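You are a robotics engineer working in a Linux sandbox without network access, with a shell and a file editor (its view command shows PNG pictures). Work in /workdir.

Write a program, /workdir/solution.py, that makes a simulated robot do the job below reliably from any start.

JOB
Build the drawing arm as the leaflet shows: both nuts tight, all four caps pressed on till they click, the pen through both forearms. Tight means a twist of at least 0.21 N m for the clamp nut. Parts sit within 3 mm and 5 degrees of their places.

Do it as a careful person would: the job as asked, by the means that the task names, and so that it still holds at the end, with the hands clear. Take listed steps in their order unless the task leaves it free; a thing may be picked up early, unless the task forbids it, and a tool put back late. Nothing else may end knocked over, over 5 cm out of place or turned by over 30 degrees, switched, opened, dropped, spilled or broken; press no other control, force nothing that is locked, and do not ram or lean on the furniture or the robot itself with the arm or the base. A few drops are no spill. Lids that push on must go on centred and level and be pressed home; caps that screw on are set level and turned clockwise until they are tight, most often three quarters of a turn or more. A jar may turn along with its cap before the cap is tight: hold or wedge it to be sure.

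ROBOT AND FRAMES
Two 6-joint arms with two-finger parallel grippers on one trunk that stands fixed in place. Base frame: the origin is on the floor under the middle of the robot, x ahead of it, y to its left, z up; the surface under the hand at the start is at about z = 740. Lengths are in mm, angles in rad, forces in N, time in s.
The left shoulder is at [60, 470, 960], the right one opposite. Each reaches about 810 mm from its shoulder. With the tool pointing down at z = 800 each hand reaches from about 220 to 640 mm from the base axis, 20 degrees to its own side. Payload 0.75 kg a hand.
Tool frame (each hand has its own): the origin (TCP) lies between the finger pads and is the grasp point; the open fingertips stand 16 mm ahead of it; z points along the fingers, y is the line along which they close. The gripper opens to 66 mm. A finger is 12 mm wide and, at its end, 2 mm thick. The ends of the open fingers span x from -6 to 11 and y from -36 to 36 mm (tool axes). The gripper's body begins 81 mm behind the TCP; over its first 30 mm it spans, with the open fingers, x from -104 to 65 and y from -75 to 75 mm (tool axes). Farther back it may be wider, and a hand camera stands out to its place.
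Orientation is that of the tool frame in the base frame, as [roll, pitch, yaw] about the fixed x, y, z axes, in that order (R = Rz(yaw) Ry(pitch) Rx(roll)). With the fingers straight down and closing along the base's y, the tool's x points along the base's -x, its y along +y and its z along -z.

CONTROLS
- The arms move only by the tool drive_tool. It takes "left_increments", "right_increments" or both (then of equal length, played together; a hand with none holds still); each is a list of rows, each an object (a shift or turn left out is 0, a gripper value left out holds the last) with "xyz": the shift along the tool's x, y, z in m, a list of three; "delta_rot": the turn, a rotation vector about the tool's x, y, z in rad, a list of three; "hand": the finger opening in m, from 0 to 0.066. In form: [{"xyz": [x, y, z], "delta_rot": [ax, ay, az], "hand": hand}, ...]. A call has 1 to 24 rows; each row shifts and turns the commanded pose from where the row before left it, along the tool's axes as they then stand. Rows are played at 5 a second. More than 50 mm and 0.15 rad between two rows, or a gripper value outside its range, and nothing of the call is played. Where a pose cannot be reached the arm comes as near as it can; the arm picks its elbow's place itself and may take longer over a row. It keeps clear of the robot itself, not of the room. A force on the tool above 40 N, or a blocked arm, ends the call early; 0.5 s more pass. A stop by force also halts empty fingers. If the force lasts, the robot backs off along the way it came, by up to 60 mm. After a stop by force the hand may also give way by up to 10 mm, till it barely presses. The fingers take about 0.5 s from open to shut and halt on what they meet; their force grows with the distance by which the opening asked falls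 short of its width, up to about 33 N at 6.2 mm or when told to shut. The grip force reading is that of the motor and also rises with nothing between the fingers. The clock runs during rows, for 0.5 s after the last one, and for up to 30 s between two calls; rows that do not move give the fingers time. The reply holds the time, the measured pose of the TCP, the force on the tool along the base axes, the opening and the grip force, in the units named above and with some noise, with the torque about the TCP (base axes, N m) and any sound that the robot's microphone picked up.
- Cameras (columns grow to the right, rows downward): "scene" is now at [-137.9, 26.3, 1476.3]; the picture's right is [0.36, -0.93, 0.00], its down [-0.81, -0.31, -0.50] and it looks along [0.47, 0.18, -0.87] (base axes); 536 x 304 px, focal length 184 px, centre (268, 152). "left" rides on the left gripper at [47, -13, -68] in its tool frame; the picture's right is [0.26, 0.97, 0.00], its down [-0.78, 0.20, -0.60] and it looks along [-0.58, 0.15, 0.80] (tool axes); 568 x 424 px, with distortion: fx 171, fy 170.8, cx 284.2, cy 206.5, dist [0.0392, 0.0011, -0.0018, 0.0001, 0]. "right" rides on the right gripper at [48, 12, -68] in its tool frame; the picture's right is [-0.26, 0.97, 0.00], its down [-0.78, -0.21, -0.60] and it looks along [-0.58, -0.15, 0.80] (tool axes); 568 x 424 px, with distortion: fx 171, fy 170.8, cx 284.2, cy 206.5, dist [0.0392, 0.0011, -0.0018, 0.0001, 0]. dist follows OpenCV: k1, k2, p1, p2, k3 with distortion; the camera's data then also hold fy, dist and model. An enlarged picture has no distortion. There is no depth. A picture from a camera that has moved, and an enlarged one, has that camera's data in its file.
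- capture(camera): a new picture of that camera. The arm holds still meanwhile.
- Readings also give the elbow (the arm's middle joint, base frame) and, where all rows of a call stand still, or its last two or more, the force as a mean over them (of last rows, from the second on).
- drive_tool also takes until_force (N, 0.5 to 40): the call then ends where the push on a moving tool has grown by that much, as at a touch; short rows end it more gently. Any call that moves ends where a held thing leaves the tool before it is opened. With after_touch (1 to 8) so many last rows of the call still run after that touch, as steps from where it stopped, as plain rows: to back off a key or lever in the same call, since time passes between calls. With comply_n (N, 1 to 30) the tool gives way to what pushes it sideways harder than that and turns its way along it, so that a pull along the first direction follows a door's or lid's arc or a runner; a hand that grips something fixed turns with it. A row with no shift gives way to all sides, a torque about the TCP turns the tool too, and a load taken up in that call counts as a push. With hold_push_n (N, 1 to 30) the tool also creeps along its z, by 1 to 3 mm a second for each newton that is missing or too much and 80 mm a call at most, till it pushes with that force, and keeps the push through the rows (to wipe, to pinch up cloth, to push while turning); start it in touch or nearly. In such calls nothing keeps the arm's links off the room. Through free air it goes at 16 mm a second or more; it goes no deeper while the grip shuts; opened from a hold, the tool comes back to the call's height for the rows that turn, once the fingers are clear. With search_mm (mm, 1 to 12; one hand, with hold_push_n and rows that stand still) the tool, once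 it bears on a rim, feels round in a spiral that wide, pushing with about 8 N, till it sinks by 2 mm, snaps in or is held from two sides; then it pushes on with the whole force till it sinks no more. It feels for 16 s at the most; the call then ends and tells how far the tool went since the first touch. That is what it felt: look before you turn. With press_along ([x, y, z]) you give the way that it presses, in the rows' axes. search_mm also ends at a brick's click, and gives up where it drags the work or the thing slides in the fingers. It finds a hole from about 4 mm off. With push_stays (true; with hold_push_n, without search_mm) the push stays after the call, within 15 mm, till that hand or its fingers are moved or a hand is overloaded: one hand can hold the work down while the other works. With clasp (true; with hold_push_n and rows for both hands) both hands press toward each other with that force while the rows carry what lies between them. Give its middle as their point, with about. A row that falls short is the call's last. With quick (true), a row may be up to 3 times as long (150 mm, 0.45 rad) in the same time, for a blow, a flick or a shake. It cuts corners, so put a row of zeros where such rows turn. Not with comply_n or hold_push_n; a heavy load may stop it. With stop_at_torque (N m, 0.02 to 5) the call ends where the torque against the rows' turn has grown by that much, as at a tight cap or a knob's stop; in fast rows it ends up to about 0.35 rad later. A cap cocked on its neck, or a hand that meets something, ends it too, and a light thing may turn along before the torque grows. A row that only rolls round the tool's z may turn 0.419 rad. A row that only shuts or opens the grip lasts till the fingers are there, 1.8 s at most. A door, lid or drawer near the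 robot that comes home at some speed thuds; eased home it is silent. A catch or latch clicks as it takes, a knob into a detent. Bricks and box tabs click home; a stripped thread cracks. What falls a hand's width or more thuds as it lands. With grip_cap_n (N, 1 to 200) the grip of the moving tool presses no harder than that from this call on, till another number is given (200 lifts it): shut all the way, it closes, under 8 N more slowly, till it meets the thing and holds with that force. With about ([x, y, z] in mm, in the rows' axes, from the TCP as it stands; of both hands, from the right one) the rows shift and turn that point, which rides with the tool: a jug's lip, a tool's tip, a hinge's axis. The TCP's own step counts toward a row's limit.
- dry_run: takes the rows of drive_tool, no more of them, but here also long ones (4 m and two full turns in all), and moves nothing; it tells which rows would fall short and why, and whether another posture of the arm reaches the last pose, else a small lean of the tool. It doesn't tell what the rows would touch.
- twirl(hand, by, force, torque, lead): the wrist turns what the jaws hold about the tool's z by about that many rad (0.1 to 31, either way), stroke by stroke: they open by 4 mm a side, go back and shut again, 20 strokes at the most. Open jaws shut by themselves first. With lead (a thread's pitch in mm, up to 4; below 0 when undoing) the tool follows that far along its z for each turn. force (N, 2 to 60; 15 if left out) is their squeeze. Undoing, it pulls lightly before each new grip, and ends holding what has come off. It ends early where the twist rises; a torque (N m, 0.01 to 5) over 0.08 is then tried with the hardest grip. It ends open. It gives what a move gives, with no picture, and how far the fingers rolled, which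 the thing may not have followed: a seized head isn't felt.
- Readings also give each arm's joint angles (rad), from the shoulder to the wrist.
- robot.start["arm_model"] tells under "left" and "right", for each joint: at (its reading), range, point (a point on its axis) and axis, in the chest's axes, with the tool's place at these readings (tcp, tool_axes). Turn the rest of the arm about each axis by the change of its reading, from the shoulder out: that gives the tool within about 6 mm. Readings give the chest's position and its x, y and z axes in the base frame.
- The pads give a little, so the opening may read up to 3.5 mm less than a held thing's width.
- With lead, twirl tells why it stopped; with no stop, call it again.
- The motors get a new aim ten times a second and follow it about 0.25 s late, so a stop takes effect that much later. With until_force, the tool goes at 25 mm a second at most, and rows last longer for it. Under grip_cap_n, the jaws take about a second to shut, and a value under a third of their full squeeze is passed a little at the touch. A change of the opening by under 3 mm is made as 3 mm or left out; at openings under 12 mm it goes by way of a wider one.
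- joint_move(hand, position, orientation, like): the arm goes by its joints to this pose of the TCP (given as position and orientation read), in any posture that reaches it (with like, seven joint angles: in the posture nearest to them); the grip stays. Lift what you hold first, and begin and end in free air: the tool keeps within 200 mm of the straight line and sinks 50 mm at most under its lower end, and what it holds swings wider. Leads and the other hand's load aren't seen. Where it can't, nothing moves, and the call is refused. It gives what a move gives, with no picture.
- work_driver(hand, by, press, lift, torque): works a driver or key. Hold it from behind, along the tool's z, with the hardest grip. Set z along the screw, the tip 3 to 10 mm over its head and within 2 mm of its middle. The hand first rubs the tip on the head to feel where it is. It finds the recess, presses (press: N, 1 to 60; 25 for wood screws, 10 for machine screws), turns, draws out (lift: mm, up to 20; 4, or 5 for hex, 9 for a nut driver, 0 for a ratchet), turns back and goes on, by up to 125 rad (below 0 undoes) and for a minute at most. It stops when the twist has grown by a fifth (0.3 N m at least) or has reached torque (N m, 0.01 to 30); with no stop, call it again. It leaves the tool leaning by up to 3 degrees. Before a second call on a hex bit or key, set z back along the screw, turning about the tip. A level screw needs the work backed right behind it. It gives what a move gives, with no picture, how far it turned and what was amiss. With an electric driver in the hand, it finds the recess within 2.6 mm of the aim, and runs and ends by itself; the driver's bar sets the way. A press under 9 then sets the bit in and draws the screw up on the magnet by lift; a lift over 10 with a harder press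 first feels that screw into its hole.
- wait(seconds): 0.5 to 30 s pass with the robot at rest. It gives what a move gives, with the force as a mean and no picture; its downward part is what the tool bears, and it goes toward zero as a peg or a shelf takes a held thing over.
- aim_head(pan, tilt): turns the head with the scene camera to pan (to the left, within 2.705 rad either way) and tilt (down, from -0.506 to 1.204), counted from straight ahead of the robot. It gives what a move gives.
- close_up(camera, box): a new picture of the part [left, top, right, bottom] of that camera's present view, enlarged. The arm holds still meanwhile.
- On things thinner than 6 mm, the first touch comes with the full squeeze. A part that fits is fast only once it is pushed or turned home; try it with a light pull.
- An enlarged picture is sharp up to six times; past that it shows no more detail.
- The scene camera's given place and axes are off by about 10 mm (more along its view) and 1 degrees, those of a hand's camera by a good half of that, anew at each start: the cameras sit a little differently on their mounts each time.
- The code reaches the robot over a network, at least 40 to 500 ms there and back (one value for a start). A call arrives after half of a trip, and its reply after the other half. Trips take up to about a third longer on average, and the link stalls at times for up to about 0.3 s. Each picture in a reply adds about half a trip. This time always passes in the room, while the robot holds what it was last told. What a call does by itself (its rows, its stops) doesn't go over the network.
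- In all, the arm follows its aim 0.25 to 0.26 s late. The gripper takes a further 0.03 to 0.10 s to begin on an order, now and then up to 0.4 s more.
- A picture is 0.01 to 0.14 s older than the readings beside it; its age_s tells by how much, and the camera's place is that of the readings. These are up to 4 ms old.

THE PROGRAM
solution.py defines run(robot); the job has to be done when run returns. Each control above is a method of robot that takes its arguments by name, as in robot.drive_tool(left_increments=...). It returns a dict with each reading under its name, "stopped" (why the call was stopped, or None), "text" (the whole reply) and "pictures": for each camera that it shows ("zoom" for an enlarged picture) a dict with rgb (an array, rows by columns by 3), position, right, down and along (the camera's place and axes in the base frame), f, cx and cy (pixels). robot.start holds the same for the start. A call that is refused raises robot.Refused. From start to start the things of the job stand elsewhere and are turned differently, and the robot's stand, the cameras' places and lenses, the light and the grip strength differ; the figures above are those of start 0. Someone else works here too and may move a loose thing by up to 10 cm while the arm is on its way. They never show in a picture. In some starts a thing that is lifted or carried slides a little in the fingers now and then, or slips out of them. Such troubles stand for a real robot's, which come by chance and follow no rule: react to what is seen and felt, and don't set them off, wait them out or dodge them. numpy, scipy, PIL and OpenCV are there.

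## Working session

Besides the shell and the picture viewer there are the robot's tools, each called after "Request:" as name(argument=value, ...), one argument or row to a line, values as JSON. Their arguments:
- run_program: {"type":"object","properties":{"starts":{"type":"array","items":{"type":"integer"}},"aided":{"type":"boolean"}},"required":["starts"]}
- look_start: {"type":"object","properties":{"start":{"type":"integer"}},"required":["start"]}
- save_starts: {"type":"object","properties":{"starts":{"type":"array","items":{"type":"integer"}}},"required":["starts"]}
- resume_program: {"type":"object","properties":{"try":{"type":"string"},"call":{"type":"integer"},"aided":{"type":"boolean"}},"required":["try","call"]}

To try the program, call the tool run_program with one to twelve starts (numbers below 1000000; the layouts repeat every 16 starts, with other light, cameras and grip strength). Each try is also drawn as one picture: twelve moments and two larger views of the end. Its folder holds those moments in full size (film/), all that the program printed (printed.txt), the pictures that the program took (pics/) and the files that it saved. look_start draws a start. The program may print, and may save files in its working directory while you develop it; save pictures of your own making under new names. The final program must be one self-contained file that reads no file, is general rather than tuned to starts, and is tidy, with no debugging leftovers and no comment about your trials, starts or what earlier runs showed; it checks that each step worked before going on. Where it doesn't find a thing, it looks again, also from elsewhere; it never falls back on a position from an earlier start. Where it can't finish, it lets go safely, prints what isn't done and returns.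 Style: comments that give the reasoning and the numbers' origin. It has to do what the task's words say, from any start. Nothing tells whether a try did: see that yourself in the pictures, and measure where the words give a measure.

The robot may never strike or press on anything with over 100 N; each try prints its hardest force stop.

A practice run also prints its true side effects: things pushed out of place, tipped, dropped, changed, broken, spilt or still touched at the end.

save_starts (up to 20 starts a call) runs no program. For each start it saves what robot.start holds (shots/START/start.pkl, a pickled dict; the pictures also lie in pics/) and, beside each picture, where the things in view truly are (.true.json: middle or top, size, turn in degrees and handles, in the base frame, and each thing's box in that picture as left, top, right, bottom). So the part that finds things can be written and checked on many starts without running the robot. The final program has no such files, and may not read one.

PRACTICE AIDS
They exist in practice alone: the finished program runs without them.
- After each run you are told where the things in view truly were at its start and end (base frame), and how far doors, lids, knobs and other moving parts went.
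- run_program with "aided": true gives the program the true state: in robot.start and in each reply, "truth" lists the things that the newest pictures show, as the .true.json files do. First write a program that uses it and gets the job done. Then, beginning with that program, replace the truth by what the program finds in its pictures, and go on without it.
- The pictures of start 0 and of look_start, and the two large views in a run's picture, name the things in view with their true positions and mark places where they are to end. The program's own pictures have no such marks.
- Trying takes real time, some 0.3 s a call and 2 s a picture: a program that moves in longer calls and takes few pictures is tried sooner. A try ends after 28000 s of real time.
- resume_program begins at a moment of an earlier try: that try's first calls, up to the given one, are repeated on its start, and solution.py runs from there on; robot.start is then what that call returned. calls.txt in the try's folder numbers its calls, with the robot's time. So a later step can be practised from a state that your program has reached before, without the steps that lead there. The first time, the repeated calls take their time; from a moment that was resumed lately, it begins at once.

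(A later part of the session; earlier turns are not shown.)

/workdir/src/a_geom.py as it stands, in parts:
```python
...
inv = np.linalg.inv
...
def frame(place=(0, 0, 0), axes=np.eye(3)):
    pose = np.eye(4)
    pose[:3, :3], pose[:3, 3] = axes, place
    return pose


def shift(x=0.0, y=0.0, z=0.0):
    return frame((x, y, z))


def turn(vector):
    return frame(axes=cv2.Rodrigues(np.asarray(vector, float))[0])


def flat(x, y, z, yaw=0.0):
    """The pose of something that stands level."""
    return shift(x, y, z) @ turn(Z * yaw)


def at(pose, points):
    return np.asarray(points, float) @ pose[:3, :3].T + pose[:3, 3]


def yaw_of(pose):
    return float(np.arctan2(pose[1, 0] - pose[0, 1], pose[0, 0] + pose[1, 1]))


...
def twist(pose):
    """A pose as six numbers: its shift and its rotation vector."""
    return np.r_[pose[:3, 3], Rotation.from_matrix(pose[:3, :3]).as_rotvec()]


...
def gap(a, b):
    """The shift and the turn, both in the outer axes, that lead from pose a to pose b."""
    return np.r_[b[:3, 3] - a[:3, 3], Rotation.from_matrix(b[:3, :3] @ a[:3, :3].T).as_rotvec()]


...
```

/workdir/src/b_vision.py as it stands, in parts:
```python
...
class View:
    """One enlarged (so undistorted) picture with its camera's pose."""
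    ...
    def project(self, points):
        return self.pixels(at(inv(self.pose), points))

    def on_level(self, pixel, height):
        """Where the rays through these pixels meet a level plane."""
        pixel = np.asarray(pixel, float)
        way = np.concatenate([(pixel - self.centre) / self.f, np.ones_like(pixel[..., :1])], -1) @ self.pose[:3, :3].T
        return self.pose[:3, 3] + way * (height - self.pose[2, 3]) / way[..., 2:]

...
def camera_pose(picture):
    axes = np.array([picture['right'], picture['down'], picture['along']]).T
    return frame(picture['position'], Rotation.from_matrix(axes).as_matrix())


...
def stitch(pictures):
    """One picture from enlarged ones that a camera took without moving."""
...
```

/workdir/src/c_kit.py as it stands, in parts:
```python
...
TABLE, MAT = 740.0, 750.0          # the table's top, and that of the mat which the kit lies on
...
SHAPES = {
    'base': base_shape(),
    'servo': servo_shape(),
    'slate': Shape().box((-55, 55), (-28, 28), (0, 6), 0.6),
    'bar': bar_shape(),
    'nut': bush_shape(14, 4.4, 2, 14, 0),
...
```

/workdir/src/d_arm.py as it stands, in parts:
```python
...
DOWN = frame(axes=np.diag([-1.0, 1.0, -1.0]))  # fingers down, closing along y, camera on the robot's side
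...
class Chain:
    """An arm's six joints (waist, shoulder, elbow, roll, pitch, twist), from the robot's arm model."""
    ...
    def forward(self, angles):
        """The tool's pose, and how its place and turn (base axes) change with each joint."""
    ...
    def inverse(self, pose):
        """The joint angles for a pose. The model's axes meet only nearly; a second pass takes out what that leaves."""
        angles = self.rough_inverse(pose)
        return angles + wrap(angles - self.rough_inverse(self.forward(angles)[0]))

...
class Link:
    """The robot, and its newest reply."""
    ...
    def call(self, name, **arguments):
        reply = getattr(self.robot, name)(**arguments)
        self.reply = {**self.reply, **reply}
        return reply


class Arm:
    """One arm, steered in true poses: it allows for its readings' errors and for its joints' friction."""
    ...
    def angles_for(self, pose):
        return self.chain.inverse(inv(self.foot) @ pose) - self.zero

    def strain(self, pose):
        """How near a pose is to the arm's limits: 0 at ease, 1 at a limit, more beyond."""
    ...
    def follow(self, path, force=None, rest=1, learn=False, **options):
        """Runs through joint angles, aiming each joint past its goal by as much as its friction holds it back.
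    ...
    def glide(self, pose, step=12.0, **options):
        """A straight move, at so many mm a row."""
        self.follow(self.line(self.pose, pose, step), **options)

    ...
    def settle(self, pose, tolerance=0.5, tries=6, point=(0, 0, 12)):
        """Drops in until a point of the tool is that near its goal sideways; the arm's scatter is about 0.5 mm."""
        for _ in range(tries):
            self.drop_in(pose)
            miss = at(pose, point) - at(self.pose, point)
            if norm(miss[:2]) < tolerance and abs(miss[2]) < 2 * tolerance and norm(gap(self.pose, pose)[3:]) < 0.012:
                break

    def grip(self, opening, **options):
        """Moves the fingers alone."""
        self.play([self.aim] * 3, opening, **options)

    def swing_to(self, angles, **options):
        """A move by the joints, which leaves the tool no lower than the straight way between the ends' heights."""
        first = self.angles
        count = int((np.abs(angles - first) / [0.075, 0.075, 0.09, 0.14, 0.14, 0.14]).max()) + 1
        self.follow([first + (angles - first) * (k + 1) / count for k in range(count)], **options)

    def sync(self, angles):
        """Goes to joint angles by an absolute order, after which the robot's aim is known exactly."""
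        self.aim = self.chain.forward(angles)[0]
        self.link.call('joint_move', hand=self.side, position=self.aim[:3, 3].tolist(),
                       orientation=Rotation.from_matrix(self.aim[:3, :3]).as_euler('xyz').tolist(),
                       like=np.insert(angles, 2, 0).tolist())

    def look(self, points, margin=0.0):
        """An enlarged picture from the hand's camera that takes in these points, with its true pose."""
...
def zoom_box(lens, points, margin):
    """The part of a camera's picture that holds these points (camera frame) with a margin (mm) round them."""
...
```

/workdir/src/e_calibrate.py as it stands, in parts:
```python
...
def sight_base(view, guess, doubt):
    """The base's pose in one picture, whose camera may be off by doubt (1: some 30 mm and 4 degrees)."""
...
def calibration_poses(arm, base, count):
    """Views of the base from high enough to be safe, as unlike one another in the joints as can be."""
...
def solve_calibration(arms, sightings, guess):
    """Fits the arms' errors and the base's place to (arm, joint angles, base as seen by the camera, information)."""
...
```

```bash
cd /workdir && cat src/e_calibrate.py t/cal2.py t/dbg.py dev.py build.py last.sh mont.py
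```

```text
# ----------------------------------------------------------------------------------------------
# Calibration. The readings are some degrees off, but nearly all of that is a fixed error in each
# joint's zero, in the arm's foot and in the camera's mount. The base serves as the target.
# ----------------------------------------------------------------------------------------------

def sight_base(view, guess, doubt):
    """The base's pose in one picture, whose camera may be off by doubt (1: some 30 mm and 4 degrees)."""
    shape, eye = SHAPES['base'], view.pose[:3, 3]
    tries = []
    for roll, scale in itertools.product((0, -0.05, 0.05), repeat=2):
        pose = view.pose @ turn(Z * roll * doubt) @ inv(view.pose) @ guess
        tries.append(slide(view, shape, frame((pose[:3, 3] - eye) * scale * doubt) @ pose, 50 * doubt))
    pose = max(tries, key=lambda found: found[0])[1]
    return fit([(view, shape, np.eye(4), ())], pose, (30, 30, 30, 0.1, 0.1, 0.1), (16, 12, 8, 4, 3))


def calibration_poses(arm, base, count):
    """Views of the base from high enough to be safe, as unlike one another in the joints as can be."""
    random, found = np.random.default_rng(0), []
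    for _ in range(6000):
        place = base[:3, 3] + random.uniform([-260, -150, 150], [60, 330, 240]) * [1, arm.sign, 1]
        lean = turn(Z * random.uniform(-np.pi, np.pi))[:3, 0] * random.uniform(0, 0.75)
        pose = frame(place) @ turn(lean) @ turn(Z * random.uniform(-np.pi, np.pi)) @ DOWN
        x, y, z = at(inv(pose @ arm.mount) @ base, [30, 0, 10])
        # The upper part of a hand's picture is free of fingers.
        if abs(x) < 0.6 * z and -0.75 * z < y < -0.15 * z and z < 400 and place[0] > 250 and arm.strain(pose) < 0.9:
            found.append(arm.angles_for(pose))
    found = np.array(found)
    spread = found / found.std(0)
    chosen = [0]
    while len(chosen) < count:
        chosen.append(int(np.linalg.norm(spread[:, None] - spread[chosen], axis=2).min(1).argmax()))
    return sorted(found[chosen], key=lambda angles: angles[5])


def solve_calibration(arms, sightings, guess):
    """Fits the arms' errors and the base's place to (arm, joint angles, base as seen by the camera, information)."""
    # The errors to be expected, from the robot's description: foot, camera mount, joint zeros.
    usual = np.r_[3, 3, 3, 0.01, 0.01, 0.005, 6, 6, 8, 0.01, 0.01, 0.01, [0.03] * 6]
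    floor = np.diag(np.square([0.2, 0.2, 0.2, 0.001, 0.001, 0.001]))  # what this error model leaves unexplained
    weights = [np.linalg.cholesky(inv(inv(information) + floor)).T for *_, information in sightings]

    def apply(x):
        for arm, errors in zip(arms, x[3:].reshape(len(arms), -1) * usual):
            arm.foot = frame(arm.chain.shoulder) @ untwist(errors[:6]) @ frame(-arm.chain.shoulder)
            arm.mount, arm.zero = arm.given_mount @ untwist(errors[6:12]), errors[12:]
        return flat(guess[0, 3] + 30 * x[0], guess[1, 3] + 30 * x[1], MAT, yaw_of(guess) + 0.1 * x[2])

    def misses(x):
        back = inv(apply(x))
        return np.concatenate([x] + [weight @ twist(back @ arm.pose_at(angles) @ arm.mount @ seen)
                                     for (arm, angles, seen, _), weight in zip(sightings, weights)])

    start = least_squares(misses, np.zeros(3 + 18 * len(arms)), max_nfev=8).x
    result = least_squares(misses, start, loss='soft_l1', f_scale=2.0, max_nfev=15)
    return apply(result.x), np.linalg.norm(result.fun[len(start):].reshape(-1, 6), axis=1)
def teal_base(view):
    hsv=cv2.cvtColor(view.rgb,cv2.COLOR_RGB2HSV)
    m=((hsv[...,0]>82)&(hsv[...,0]<100)&(hsv[...,1]>110)&(hsv[...,2]>50)).astype(np.uint8)
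    best=None
    for c in cv2.findContours(m,cv2.RETR_EXTERNAL,cv2.CHAIN_APPROX_NONE)[0]:
        p=view.on_level(c[:,0],760)[:,:2].astype(np.float32); (x,y),(w,h),a=cv2.minAreaRect(p)
        e=abs(max(w,h)-235)+abs(min(w,h)-200)
        if best is None or e<best[0]: best=(e,x,y)
    print('teal',np.array(best)); return flat(best[1],best[2],MAT)
def run(robot):
    link=Link(robot); arms=[Arm(link,'left'),Arm(link,'right')]; D={'tiles':[],'off':[]}
    for a in arms:
        a.park=a.angles_for(shift(280,a.sign*500,1030)@DOWN); a.sync(a.park); print(a.side,(a.angles-a.park)*1e3)
    link.call('aim_head',pan=-0.1,tilt=0.87)
    lens=link.call('capture',camera='scene')['pictures']['scene']; D['lens']=lens; cam=camera_pose(lens)
    def scene(x,y,r):
        o=link.call('close_up',camera='scene',box=zoom_box(lens,at(inv(cam),[[x,y,750]]),r)); D['tiles'].append((o['pictures']['zoom'],o.get('truth'))); return View(o['pictures']['zoom'])
    v=scene(490,-50,260); base=teal_base(v)
    v=scene(base[0,3],base[1,3],140); seen,share,_=sight_base(v,base,.5); print(tw(seen),share)
    base=flat(seen[0,3],seen[1,3],MAT,yaw_of(seen)); c=at(seen,[0,0,10]); base[:2,3]=v.on_level(v.project(c),760)[:2]
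    for x in(-110,110):
        for y in(-420,0,380): scene(base[0,3]+x,base[1,3]+y,100)
    S=[]
    for a in arms:
        for q in calibration_poses(a,base,10):
            q0=a.angles; a.swing_to(q,rest=2); D['off'].append((a.side,q0,q,a.angles,a.chain.inverse(a.aim)))
            v=a.look(at(base,SHAPES['base'].corners),20)
            p,share,info=sight_base(v,base,1)
            if share>.6: S.append((a,v.angles,inv(v.pose)@p,info))
            else: print('low',share)
        a.swing_to(a.park)
    base,miss=solve_calibration(arms,S,base); print(tw(base),miss)
    for a in arms: print(a.zero*1e3,tw(inv(a.given_mount)@a.mount),tw(a.foot))
    D['S']=[(s[0].side,)+s[1:] for s in S]; D['base']=base; D['start']={k:v for k,v in robot.start.items()}
    pickle.dump(D,open('log.pkl','wb'))
import pickle
np.set_printoptions(suppress=True,linewidth=200,precision=2)
def tw(p): return twist(p)*[1,1,1,57.3,57.3,57.3]
import pickle, sys, glob
for f in sorted(glob.glob('/workdir/src/*.py')): exec(compile(open(f).read(),f,'exec'))
from mont import mont
def draw(view,items,scale=1,rot=True):
    im=cv2.resize(view.rgb[...,::-1].copy(),None,fx=scale,fy=scale,interpolation=cv2.INTER_CUBIC)
    for it in items:
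        sh,pose=it[:2]; bl=it[2] if len(it)>2 else ()
        _,px,n,o=edge_samples(view,sh,pose,bl)
        for p,oo in zip(px,o):
            q=tuple(int(round(v)) for v in (p+.5)*scale-.5)
            cv2.circle(im,q,0 if scale<2 else 1,(255,0,255) if oo else (0,0,255),-1)
    return cv2.rotate(im,cv2.ROTATE_180) if rot else im
def refine(make,dims,views,poses,free,reaches=(6,4,3,2),spread=(30,30,30,.1,.1,.1),blockers=None):
    """alternate pose fit and dimension fit (numeric)"""
    dims=dict(dims)
    for reach in reaches:
        sh=make(**dims)
        poses=[fit([(v,sh,np.eye(4),())],p,spread,(reach,reach))[0] for v,p in zip(views,poses)]
        H=np.zeros((len(free)+6*len(views),)*2); g=np.zeros(len(H))
        for k,(v,p) in enumerate(zip(views,poses)):
            pt,px,n,o=edge_samples(v,sh,p)
            pl,st=edge_candidates(v,px,n,reach)
            w=st*np.exp(-.5*(pl/max(reach/3,.7))**2); w/=w.sum(1,keepdims=True)+.15
            J=np.zeros((len(pt),len(H)))
            for j,name in enumerate(free):
                d=dict(dims); d[name]+=0.02
                pt2,px2,_,_=edge_samples(v,make(**d),p)
                from scipy.spatial import cKDTree
                dist,idx=cKDTree(pt2).query(pt)
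                J[:,j]=np.where(dist<0.1,((px2[idx]-px)*n).sum(1)/0.02,0)
            for j in range(6):
                e=np.zeros(6); e[j]=1e-3 if j<3 else 1e-5
                J[:,len(free)+6*k+j]=((v.project(at(p@untwist(e),pt))-px)*n).sum(1)/e[j]
            H+=J.T@(J*w.sum(1,keepdims=True)); g+=J.T@(w*pl).sum(1)
        H+=np.diag([1.]*len(free)+list(1/np.square(spread))*len(views))
        x=np.linalg.solve(H,g)
        for j,name in enumerate(free): dims[name]+=x[j]
        poses=[p@untwist(x[len(free)+6*k:][:6]) for k,p in enumerate(poses)]
    sd=np.sqrt(np.diag(np.linalg.inv(H)))
    print(' '.join(f'{n}={dims[n]:.2f}({sd[j]*.5:.2f})' for j,n in enumerate(free)))
    return dims,poses
def coarse(v,sh,p,reach=60):
    best=None
    for sc in (0.94,0.97,1,1.03,1.06):
        c=at(p,sh.corners.mean(0)); q=frame((c-v.pose[:3,3])*(sc-1))@p
        _,px,n,o=edge_samples(v,sh,q)
        d,s=slide(v,(px,n),reach)
        z=at(inv(v.pose),at(q,sh.corners.mean(0)))[2]
        q=frame(v.pose[:3,:3]@np.r_[d*z/v.f,0])@q
        q,share=fit([(v,sh,np.eye(4),())],q,(20,20,20,.04,.04,.04))
        if best is None or share>best[0]: best=(share,q)
    return best[1]
def defaults(make):
    import inspect
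    return {k:v.default for k,v in inspect.signature(make).parameters.items()}
BOARD={**{k:(465,50) for k in(0,6,9,11)},1:(465,0),2:(465,0),3:(515,-100),4:(515,-50),5:(465,-50),14:(465,-50),7:(515,0),10:(515,0),8:(465,-100),12:(415,-100),13:(565,-150),15:(565,-50)}
import sys,glob
# build.py [extra files]: src/*.py (+ a test main) -> solution.py
parts=sorted(glob.glob('src/*.py'))+sys.argv[1:]
open('solution.py','w').write('\n\n'.join(open(p).read().strip('\n')+'\n' for p in parts))
#!/bin/bash
# newest run dir (optionally for a start)
ls -d /workdir/runs/*_start${1:-*} | sort | tail -1
import sys, cv2, numpy as np
def mont(files,out,cols=2,rot=False,scale=1.0,label=True):
    ims=[cv2.imread(f) if isinstance(f,str) else f for f in files]
    if rot: ims=[cv2.rotate(i,cv2.ROTATE_180) for i in ims]
    if scale!=1: ims=[cv2.resize(i,None,fx=scale,fy=scale,interpolation=cv2.INTER_CUBIC if scale>1 else cv2.INTER_AREA) for i in ims]
    h=max(i.shape[0] for i in ims); w=max(i.shape[1] for i in ims)
    rows=(len(ims)+cols-1)//cols
    M=np.zeros((rows*h,cols*w,3),np.uint8)
    for k,i in enumerate(ims):
        y,x=(k//cols)*h,(k%cols)*w
        M[y:y+i.shape[0],x:x+i.shape[1]]=i
        if label and isinstance(files[k],str):
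            cv2.putText(M,files[k].split('/')[-1][:-4],(x+3,y+12),0,0.45,(0,255,255),1)
    cv2.imwrite(out,M)
if __name__=='__main__':
    import argparse
    a=argparse.ArgumentParser(); a.add_argument('out'); a.add_argument('files',nargs='+'); a.add_argument('-c',type=int,default=2); a.add_argument('-r',action='store_true'); a.add_argument('-s',type=float,default=1)
    a=a.parse_args(); mont(a.files,a.out,a.c,a.r,a.s)
```

View /workdir/start0/pics/000_scene.png

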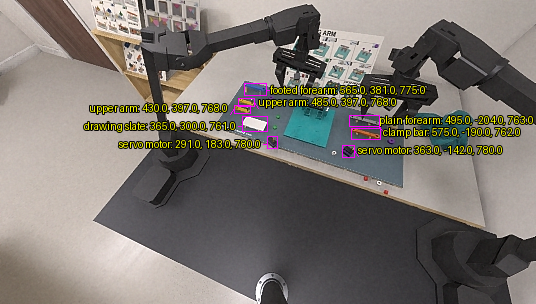

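```bash
cd /workdir && ls runs runs/012_start0 runs/012_start0/pics | head -80; ls v | head -50; cat t/rig.py
```

```text
runs:
002_start1
003_start0
004_start0
005_start12
006_start12
007_start10
007_start12
007_start5
008_start12
009_start12
010_start12
011_start12
011_start28
012_start0
012_start13
012_start3
012_start4
012_start7
012_start9

runs/012_start0:
calls.txt
film
film.png
log.pkl
pics
printed.txt
solution.py

runs/012_start0/pics:
000_left.json
000_left.png
000_right.json
000_right.png
000_scene.json
000_scene.png
005_scene.json
005_scene.png
006_zoom.json
006_zoom.png
007_zoom.json
007_zoom.png
008_zoom.json
008_zoom.png
009_zoom.json
009_zoom.png
010_zoom.json
010_zoom.png
011_zoom.json
011_zoom.png
012_zoom.json
012_zoom.png
013_zoom.json
013_zoom.png
017_zoom.json
017_zoom.png
021_zoom.json
021_zoom.png
024_zoom.json
024_zoom.png
027_zoom.json
027_zoom.png
029_zoom.json
029_zoom.png
033_zoom.json
033_zoom.png
035_zoom.json
035_zoom.png
038_zoom.json
038_zoom.png
040_zoom.json
040_zoom.png
044_zoom.json
044_zoom.png
051_zoom.json
051_zoom.png
054_zoom.json
054_zoom.png
057_zoom.json
a.png
b.png
c.png
import pickle
np.set_printoptions(suppress=True,linewidth=200,precision=1)
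def rp(r,h): return frame(r[h+'_position'],Rotation.from_euler('xyz',r[h+'_orientation']).as_matrix())
def rows(a,b,n=None):
    out=[];g=gap(a,b);p=a
    n=n or int(max(norm(g[:3])/45,norm(g[3:])/.14))+1
    for k in range(1,n+1):
        q=frame(a[:3,3]+g[:3]*k/n,turn(g[3:]*k/n)[:3,:3]@a[:3,:3]); t=twist(inv(p)@q); p=q
        out.append(dict(xyz=list(t[:3]/1000),delta_rot=list(t[3:])))
    return out
D=frame(axes=np.diag([-1.,1,-1]))
def moved(p,g): return frame(p[:3,3]+g[:3],turn(g[3:])[:3,:3]@p[:3,:3])
LOG=[]
class A:
    def __init__(s,robot,h):
        s.robot=robot;s.h=h;s.r=robot.start;s.ch=Chain(s.r['arm_model'][h],shift(0,0,960));s.cmd=rp(s.r,h)
        s.pic=robot.start['pictures'][h]; s.mount=inv(s.cmd)@camera_pose(s.pic)
    def p(s): return rp(s.r,s.h)
    def q(s): return s.ch.inverse(s.p(),np.array(s.r[s.h+'_joint angles'])[[0,1,3,4,5,6]])
    def play(s,poses,hand=None,**kw):
        R=[];p=s.cmd
        for t in poses: R+=rows(p,t);p=t
        if hand is not None: R[0]['hand']=hand/1000
        while R:
            s.r=s.robot.drive_tool(**{s.h+'_increments':R[:24]},**kw); s.cmd=p; R=R[24:]
            if s.r['stopped']: print(s.r['stopped']); s.cmd=rp(s.r,s.h); return
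    def ik(s,T):
        w=at(T,[0,0,-s.ch.hand_length])-s.ch.shoulder
        if norm(w)>585: return None
        sg=s.ch.axes[0][2]; a0=np.arctan2(*(s.ch.tool[:3,3]-s.ch.shoulder)[1::-1])
        q=s.ch.zero.copy(); q[0]+=sg*wrap(np.arctan2(w[1],w[0])-a0)
        q[5]=wrap(q[5]-wrap(yaw_of(T@D)-yaw_of(s.ch.forward(q)[0]@D))*-s.ch.axes[5][2])
        q=s.ch.inverse(T,q); q[5]=wrap(q[5])
        if norm(gap(s.ch.forward(q)[0],T))>.1 or (np.abs(q-s.ch.range.mean(1))>np.diff(s.ch.range)[:,0]/2-.05).any() or q[4]<.25: return None
        return q
    def jgo(s,q,**kw):
        q0=s.ch.inverse(s.cmd,s.q()); n=int(np.abs(q-q0).max()/.1)+1
        P=[s.ch.forward(q0+(q-q0)*k/n)[0] for k in range(1,n+1)]
        s.play(P+[P[-1]]*2,**kw)
    def zoom(s,pts,margin=0,tag=''):
        c=at(inv(s.p()@s.mount),pts); u=c[:,:2]/np.maximum(c[:,2:],10); r2=(u**2).sum(1,keepdims=True)
        px=u*(1+.0392*r2)*s.pic['f']+[s.pic['cx'],s.pic['cy']]
        lo,hi=px.min(0)-margin,px.max(0)+margin; m=(lo+hi)/2; w=min(568,max((hi-lo)[0],(hi-lo)[1]*568/424,95)); hw=np.array([w,w*424/568])/2
        m=np.clip(m,hw,[568,424]-hw)
        o=s.robot.close_up(camera=s.h,box=[int(v) for v in np.r_[m-hw,m+hw]])
        LOG.append(dict(tag=tag,cam=s.h,pic=o['pictures']['zoom'],truth=o.get('truth'),q=s.q(),cmd=s.cmd,read={k:v for k,v in s.r.items() if k not in('pictures','text','truth')}))
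        return View(o['pictures']['zoom'])
def save(robot): pickle.dump(dict(log=LOG,start=robot.start),open('log.pkl','wb'))
```

```bash
cd /workdir && cat > an10.py <<'EOF'
from dev import *
ims=[]
for s in (0,4,9):
    D=pickle.load(open(f'runs/012_start{s}/log.pkl','rb'))
    p=stitch([t[0] for t in D['tiles'][2:]])
    print(p['rgb'].shape,p['f'],[ (t[0]['rgb'].shape,round(t[0]['f'])) for t in D['tiles']])
    cv2.imwrite(f'v/m{s}.png',p['rgb'][...,::-1])
EOF
python3 an10.py
```

```text
(577, 1539, 3) 1096.2 [((304, 536, 3), 560), ((304, 536, 3), 1017), ((304, 536, 3), 1096), ((304, 536, 3), 1096), ((304, 536, 3), 1097), ((304, 536, 3), 1097), ((304, 536, 3), 1096), ((304, 536, 3), 1096)]
(586, 1619, 3) 1260.8 [((304, 536, 3), 562), ((304, 536, 3), 1073), ((304, 536, 3), 1261), ((304, 536, 3), 1261), ((304, 536, 3), 1261), ((304, 536, 3), 1262), ((304, 536, 3), 1275), ((304, 536, 3), 1262)]
(613, 1667, 3) 1232.5 [((304, 536, 3), 562), ((304, 536, 3), 1018), ((304, 536, 3), 1232), ((304, 536, 3), 1232), ((304, 536, 3), 1232), ((304, 536, 3), 1234), ((304, 536, 3), 1234), ((304, 536, 3), 1234)]
```

View /workdir/v/m4.png

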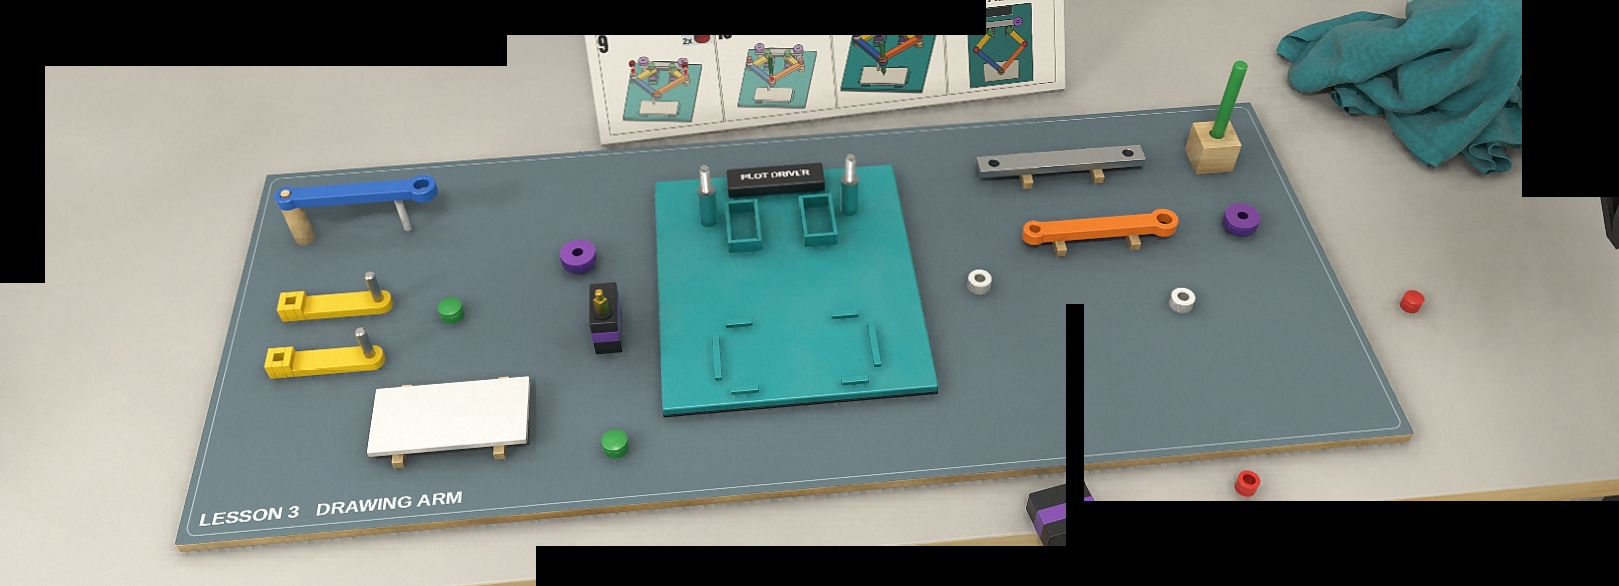

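```bash
cd /workdir && ls runs/003_start0/pics runs/004_start0/pics runs/002_start1/pics | grep png | head -60; cat runs/012_start0/calls.txt | head -20
```

```text
000_left.png
000_right.png
000_scene.png
000_left.png
000_right.png
000_scene.png
003_left.png
004_zoom.png
005_zoom.png
006_zoom.png
007_zoom.png
009_zoom.png
011_scene.png
012_zoom.png
013_zoom.png
000_left.png
000_right.png
000_scene.png
003_left.png
004_zoom.png
007_left.png
008_zoom.png
010_left.png
011_zoom.png
013_left.png
014_zoom.png
017_left.png
018_zoom.png
020_left.png
021_zoom.png
023_left.png
024_zoom.png
027_left.png
028_zoom.png
030_left.png
031_zoom.png
034_left.png
035_zoom.png
037_left.png
038_zoom.png
040_left.png
041_zoom.png
1 2.0 s joint_move
2 4.3 s joint_move
3 5.8 s aim_head
4 6.0 s capture
5 6.4 s close_up
6 6.7 s close_up
7 7.4 s close_up
8 7.7 s close_up
9 8.1 s close_up
10 8.4 s close_up
11 8.7 s close_up
12 9.1 s close_up
13 15.9 s drive_tool
14 17.2 s drive_tool
15 17.5 s close_up
16 23.6 s drive_tool
17 25.6 s drive_tool
18 25.9 s close_up
19 30.6 s drive_tool
20 30.9 s close_up
```

```bash
cd /workdir && cat > an11.py <<'EOF'
from dev import *
np.set_printoptions(suppress=True,linewidth=200,precision=2)
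rows={'left':[],'right':[]}
for run in ('011_start12','011_start28'):
    D=pickle.load(open(f'runs/{run}/log.pkl','rb'))
    for e in D['log']:
        h=e['cam']; ch=Chain(D['start']['arm_model'][h],shift(0,0,960)); r=e['read']
        p=frame(r[h+'_position'],Rotation.from_euler('xyz',r[h+'_orientation']).as_matrix())
        q=ch.inverse(p); qc=ch.inverse(e['cmd']); J=ch.forward(q)[1]
        tau=J.T@np.r_[r[h+'_contact_force'],np.array(r[h+'_moment'])*1e3]
        rows[h].append(np.r_[qc-q,tau])
for h in rows:
    R=np.array(rows[h]); print(h,len(R))
    for j in range(6):
        A=np.c_[R[:,j],np.ones(len(R))]; c=np.linalg.lstsq(A,R[:,6+j],rcond=None)[0]
        print(j,c/1e3,'res',np.std(A@c-R[:,6+j])/1e3,'tau sd',R[:,6+j].std()/1e3,'lag sd',R[:,j].std()*1e3)
print(np.array(rows['right'])[:14]*np.r_[[1e3]*6,[1e-3]*6])
EOF
python3 an11.py
```

```text
left 60
0 [-55.01   0.13] res 0.6258981567425007 tau sd 0.6468104937115847 lag sd 2.965911014385256
1 [12.62  0.63] res 0.8823455161495081 tau sd 0.9121901499160308 lag sd 18.33874442654198
2 [-247.1   -1.4] res 1.6037518356101432 tau sd 2.6131075566760775 lag sd 8.349202515908415
3 [-3.   -0.05] res 0.19447312542767545 tau sd 0.19526538208803904 lag sd 5.8577385784955265
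4 [127.18   0.3 ] res 1.7154893351703708 tau sd 1.8372528296457085 lag sd 5.171690908788371
5 [-1.76  0.  ] res 0.03573523960298532 tau sd 0.03760585983380894 lag sd 6.658852630554063
right 60
0 [-33.59  -0.09] res 0.6463858469440215 tau sd 0.653918283403423 lag sd 2.9461088249767777
1 [13.08  0.51] res 0.6348026842152916 tau sd 0.670719199434762 lag sd 16.55021786951844
2 [-242.87    0.32] res 1.726689520103014 tau sd 2.311384287539692 lag sd 6.326679703844608
3 [15.1  -0.04] res 0.18726058811560997 tau sd 0.19405116695604271 lag sd 3.3697469274267533
4 [102.73   0.23] res 1.5645253603404274 tau sd 1.6209769969860566 lag sd 4.127979152614856
5 [-1.82 -0.  ] res 0.02880305189013629 tau sd 0.02961283476354819 lag sd 3.785375420127453
[[  1.99   2.48  -0.99   7.57  -3.59  -5.04  -0.42   0.48   1.48  -0.36   0.82   0.01]
 [  2.66   3.28  -6.47   6.26  -4.25  -1.38  -0.14   0.88   2.66  -0.05   1.79  -0.  ]
 [ -1.44 -27.99   4.54   9.66  -2.96  -5.54   0.     0.75  -1.86   0.24  -1.14  -0.03]
 [  4.22  -1.81  -7.53   0.24   0.52   7.74  -0.68   0.86   2.33  -0.12   1.31   0.  ]
 [  1.67  -0.3   -4.81   4.19   0.15   3.14  -1.16   1.32   3.04   0.28   2.45  -0.04]
 [ -3.26 -35.05   6.1    4.25  -1.76  -2.96  -0.09  -0.31  -2.81  -0.01  -2.02   0.02]
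 [ -3.95  -2.51   4.54   3.19  -1.79  -4.81   0.67   1.54   3.09   0.01   2.02   0.02]
 [  2.54 -32.71   3.47   3.21  -1.94   2.97  -0.18  -0.22  -2.5   -0.23  -1.66   0.01]
 [  2.76   1.17  -6.07  -0.11   2.     0.19  -0.86   1.15   2.93   0.31   1.92   0.  ]
 [ -5.46  -2.79   1.62   9.55  -4.71   5.     0.65   0.93   2.4    0.17   1.79  -0.04]
 [ -3.46 -27.36   1.97  -0.84   1.74   3.54   0.86  -0.35  -2.71  -0.    -1.74   0.03]
 [ -2.5  -29.79   6.94   3.58  -1.91  -3.47   0.43   0.01  -2.26   0.1   -1.52  -0.  ]
 [  4.41   2.41   4.43   3.81  -6.5   -2.72   0.04  -0.91  -0.74  -0.23   0.08   0.03]
 [ -3.53   3.29 -11.92  12.17   8.7    0.14  -0.52   0.56   2.52   0.31   1.94   0.07]]
```

```bash
cd /workdir && cat > t/dbg.py <<'EOF'
import pickle, time, sys
np.set_printoptions(suppress=True,linewidth=200,precision=2)
def tw(p): return twist(p)*[1,1,1,57.3,57.3,57.3]
_call=Link.call
CALLS=[0]
def _counted(self,name,**a):
    CALLS[0]+=1
    return _call(self,name,**a)
Link.call=_counted
class Fake:
    def __init__(s,start): s.start=start
def arm_state(arms): return [{k:getattr(a,k) for k in('foot','mount','zero','lag','aim')} for a in arms]
EOF
cat > t/exp1.py <<'EOF'
def teal_base(view):
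    hsv=cv2.cvtColor(view.rgb,cv2.COLOR_RGB2HSV)
    m=((hsv[...,0]>82)&(hsv[...,0]<100)&(hsv[...,1]>110)&(hsv[...,2]>50)).astype(np.uint8)
    best=None
    for c in cv2.findContours(m,cv2.RETR_EXTERNAL,cv2.CHAIN_APPROX_NONE)[0]:
        p=view.on_level(c[:,0],760)[:,:2].astype(np.float32); (x,y),(w,h),a=cv2.minAreaRect(p)
        e=abs(max(w,h)-235)+abs(min(w,h)-200)
        if best is None or e<best[0]: best=(e,x,y)
    return flat(best[1],best[2],MAT)
def run(robot):
    link=Link(robot); arms=[Arm(link,'left'),Arm(link,'right')]; D={'tiles':[]}
    for a in arms:
        a.park=a.angles_for(shift(280,a.sign*500,1030)@DOWN); a.sync(a.park)
    link.call('aim_head',pan=-0.1,tilt=0.87)
    lens=link.call('capture',camera='scene')['pictures']['scene']; D['lens']=lens; cam=camera_pose(lens)
    def scene(x,y,r,z=750):
        o=link.call('close_up',camera='scene',box=zoom_box(lens,at(inv(cam),[[x,y,z]]),r)); D['tiles'].append((o['pictures']['zoom'],o.get('truth'))); return View(o['pictures']['zoom'])
    v=scene(490,-50,260); base=teal_base(v)
    v=scene(base[0,3],base[1,3],140); seen,share,_=sight_base(v,base,.5)
    base=flat(seen[0,3],seen[1,3],MAT,yaw_of(seen)); c=at(seen,[0,0,10]); base[:2,3]=v.on_level(v.project(c),760)[:2]
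    px=View(lens).project(at(base,[[x,y,z] for x in(-260,190) for y in(-600,480) for z in(0,0)]))
    lo,hi=px.min(0).clip(0,[536,304]),px.max(0).clip(0,[536,304]); print(lo,hi)
    w=np.array([108,61]); n=np.ceil((hi-lo)/(w-2)).astype(int); print(n)
    for u in np.linspace(lo[0],hi[0]-w[0],n[0]):
        for vv in np.linspace(lo[1],hi[1]-w[1],n[1]):
            o=link.call('close_up',camera='scene',box=[int(u),int(vv),int(u)+108,int(vv)+61]); D['tiles'].append((o['pictures']['zoom'],o.get('truth')))
    D['start']=dict(robot.start); D['base0']=base
    pickle.dump(D,open('log.pkl','wb'))
    bx,by=base[:2,3]
    if not ((bx>550 and by>-100) or bx<440): return
    S=[]
    for a in arms:
        for q in calibration_poses(a,base,10):
            a.swing_to(q,rest=2)
            v=a.look(at(base,SHAPES['base'].corners),20)
            p,share,info=sight_base(v,base,1)
            if share>.6: S.append((a,v.angles,inv(v.pose)@p,info))
        a.swing_to(a.park)
    base,miss=solve_calibration(arms,S,base); print(tw(base),miss.max())
    D['base']=base; D['arms']=arm_state(arms); D['reply']=link.reply; print('calibrated at call',CALLS[0])
    pickle.dump(D,open('log.pkl','wb'))
    a=arms[1]
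    # press test
    lean=0 if bx<440 else 0.35
    R=turn(Z*0.55)@turn(Y*-lean)@DOWN
    tip=at(base,[-20,-40,10]); touch=frame(tip-R[:3,:3]@[3.4,0,16],R[:3,:3])
    a.swing_to(a.angles_for(shift(z=100)@touch),opening=0); a.glide(shift(z=10)@touch,rest=2)
    P=[]
    for d in(3,0,-3,-6,-10,-15,-20,-25,-30,-20,-10,0,10):
        try: a.follow([a.angles_for(shift(z=d)@touch)]*2,rest=4)
        except Trouble as e: print(e); break
        r=link.reply; P.append((d,a.chain.inverse(a.aim),a.angles,r['right_contact_force'],r['right_moment']))
        print(d,gap(touch,a.pose)*[1,1,1,57,57,57],r['right_contact_force'],r['right_moment'],(P[-1][1]-P[-1][2])*1e3)
    D['press']=P
    a.glide(shift(z=100)@touch)
    # side view of the gripper
    side=frame([330,-150,900])@turn(Z*np.pi/2)@turn(X*-0.6)@DOWN
    a.swing_to(a.angles_for(side),rest=3,opening=30); v=scene(*at(side,[-20,0,-70])[:2],130,at(side,[-20,0,-70])[2]); D['side']=a.pose
    pickle.dump(D,open('log.pkl','wb'))
    if bx<440: a.swing_to(a.park); return
    R=turn(Y*-0.7)@DOWN
    g=base@frame(np.array([38,-30.1,18])-R[:3,:3]@[3.4,0,12],R[:3,:3]); print('strain',a.strain(g))
    a.swing_to(a.angles_for(shift(z=60)@g),opening=40); a.glide(shift(z=6)@g); a.settle(g); a.grip(0); print('open',a.opening,gap(g,a.pose))
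    g2=shift(-100,40,0)@g; a.glide(g2,step=5,rest=3); print(gap(g2,a.pose)*[1,1,1,57,57,57],link.reply['right_contact_force']); a.grip(45); a.glide(shift(z=100)@g2); a.swing_to(a.park)
    link.call('capture',camera='scene')
EOF
python3 build.py t/dbg.py t/exp1.py
```

```text
(no output)
```

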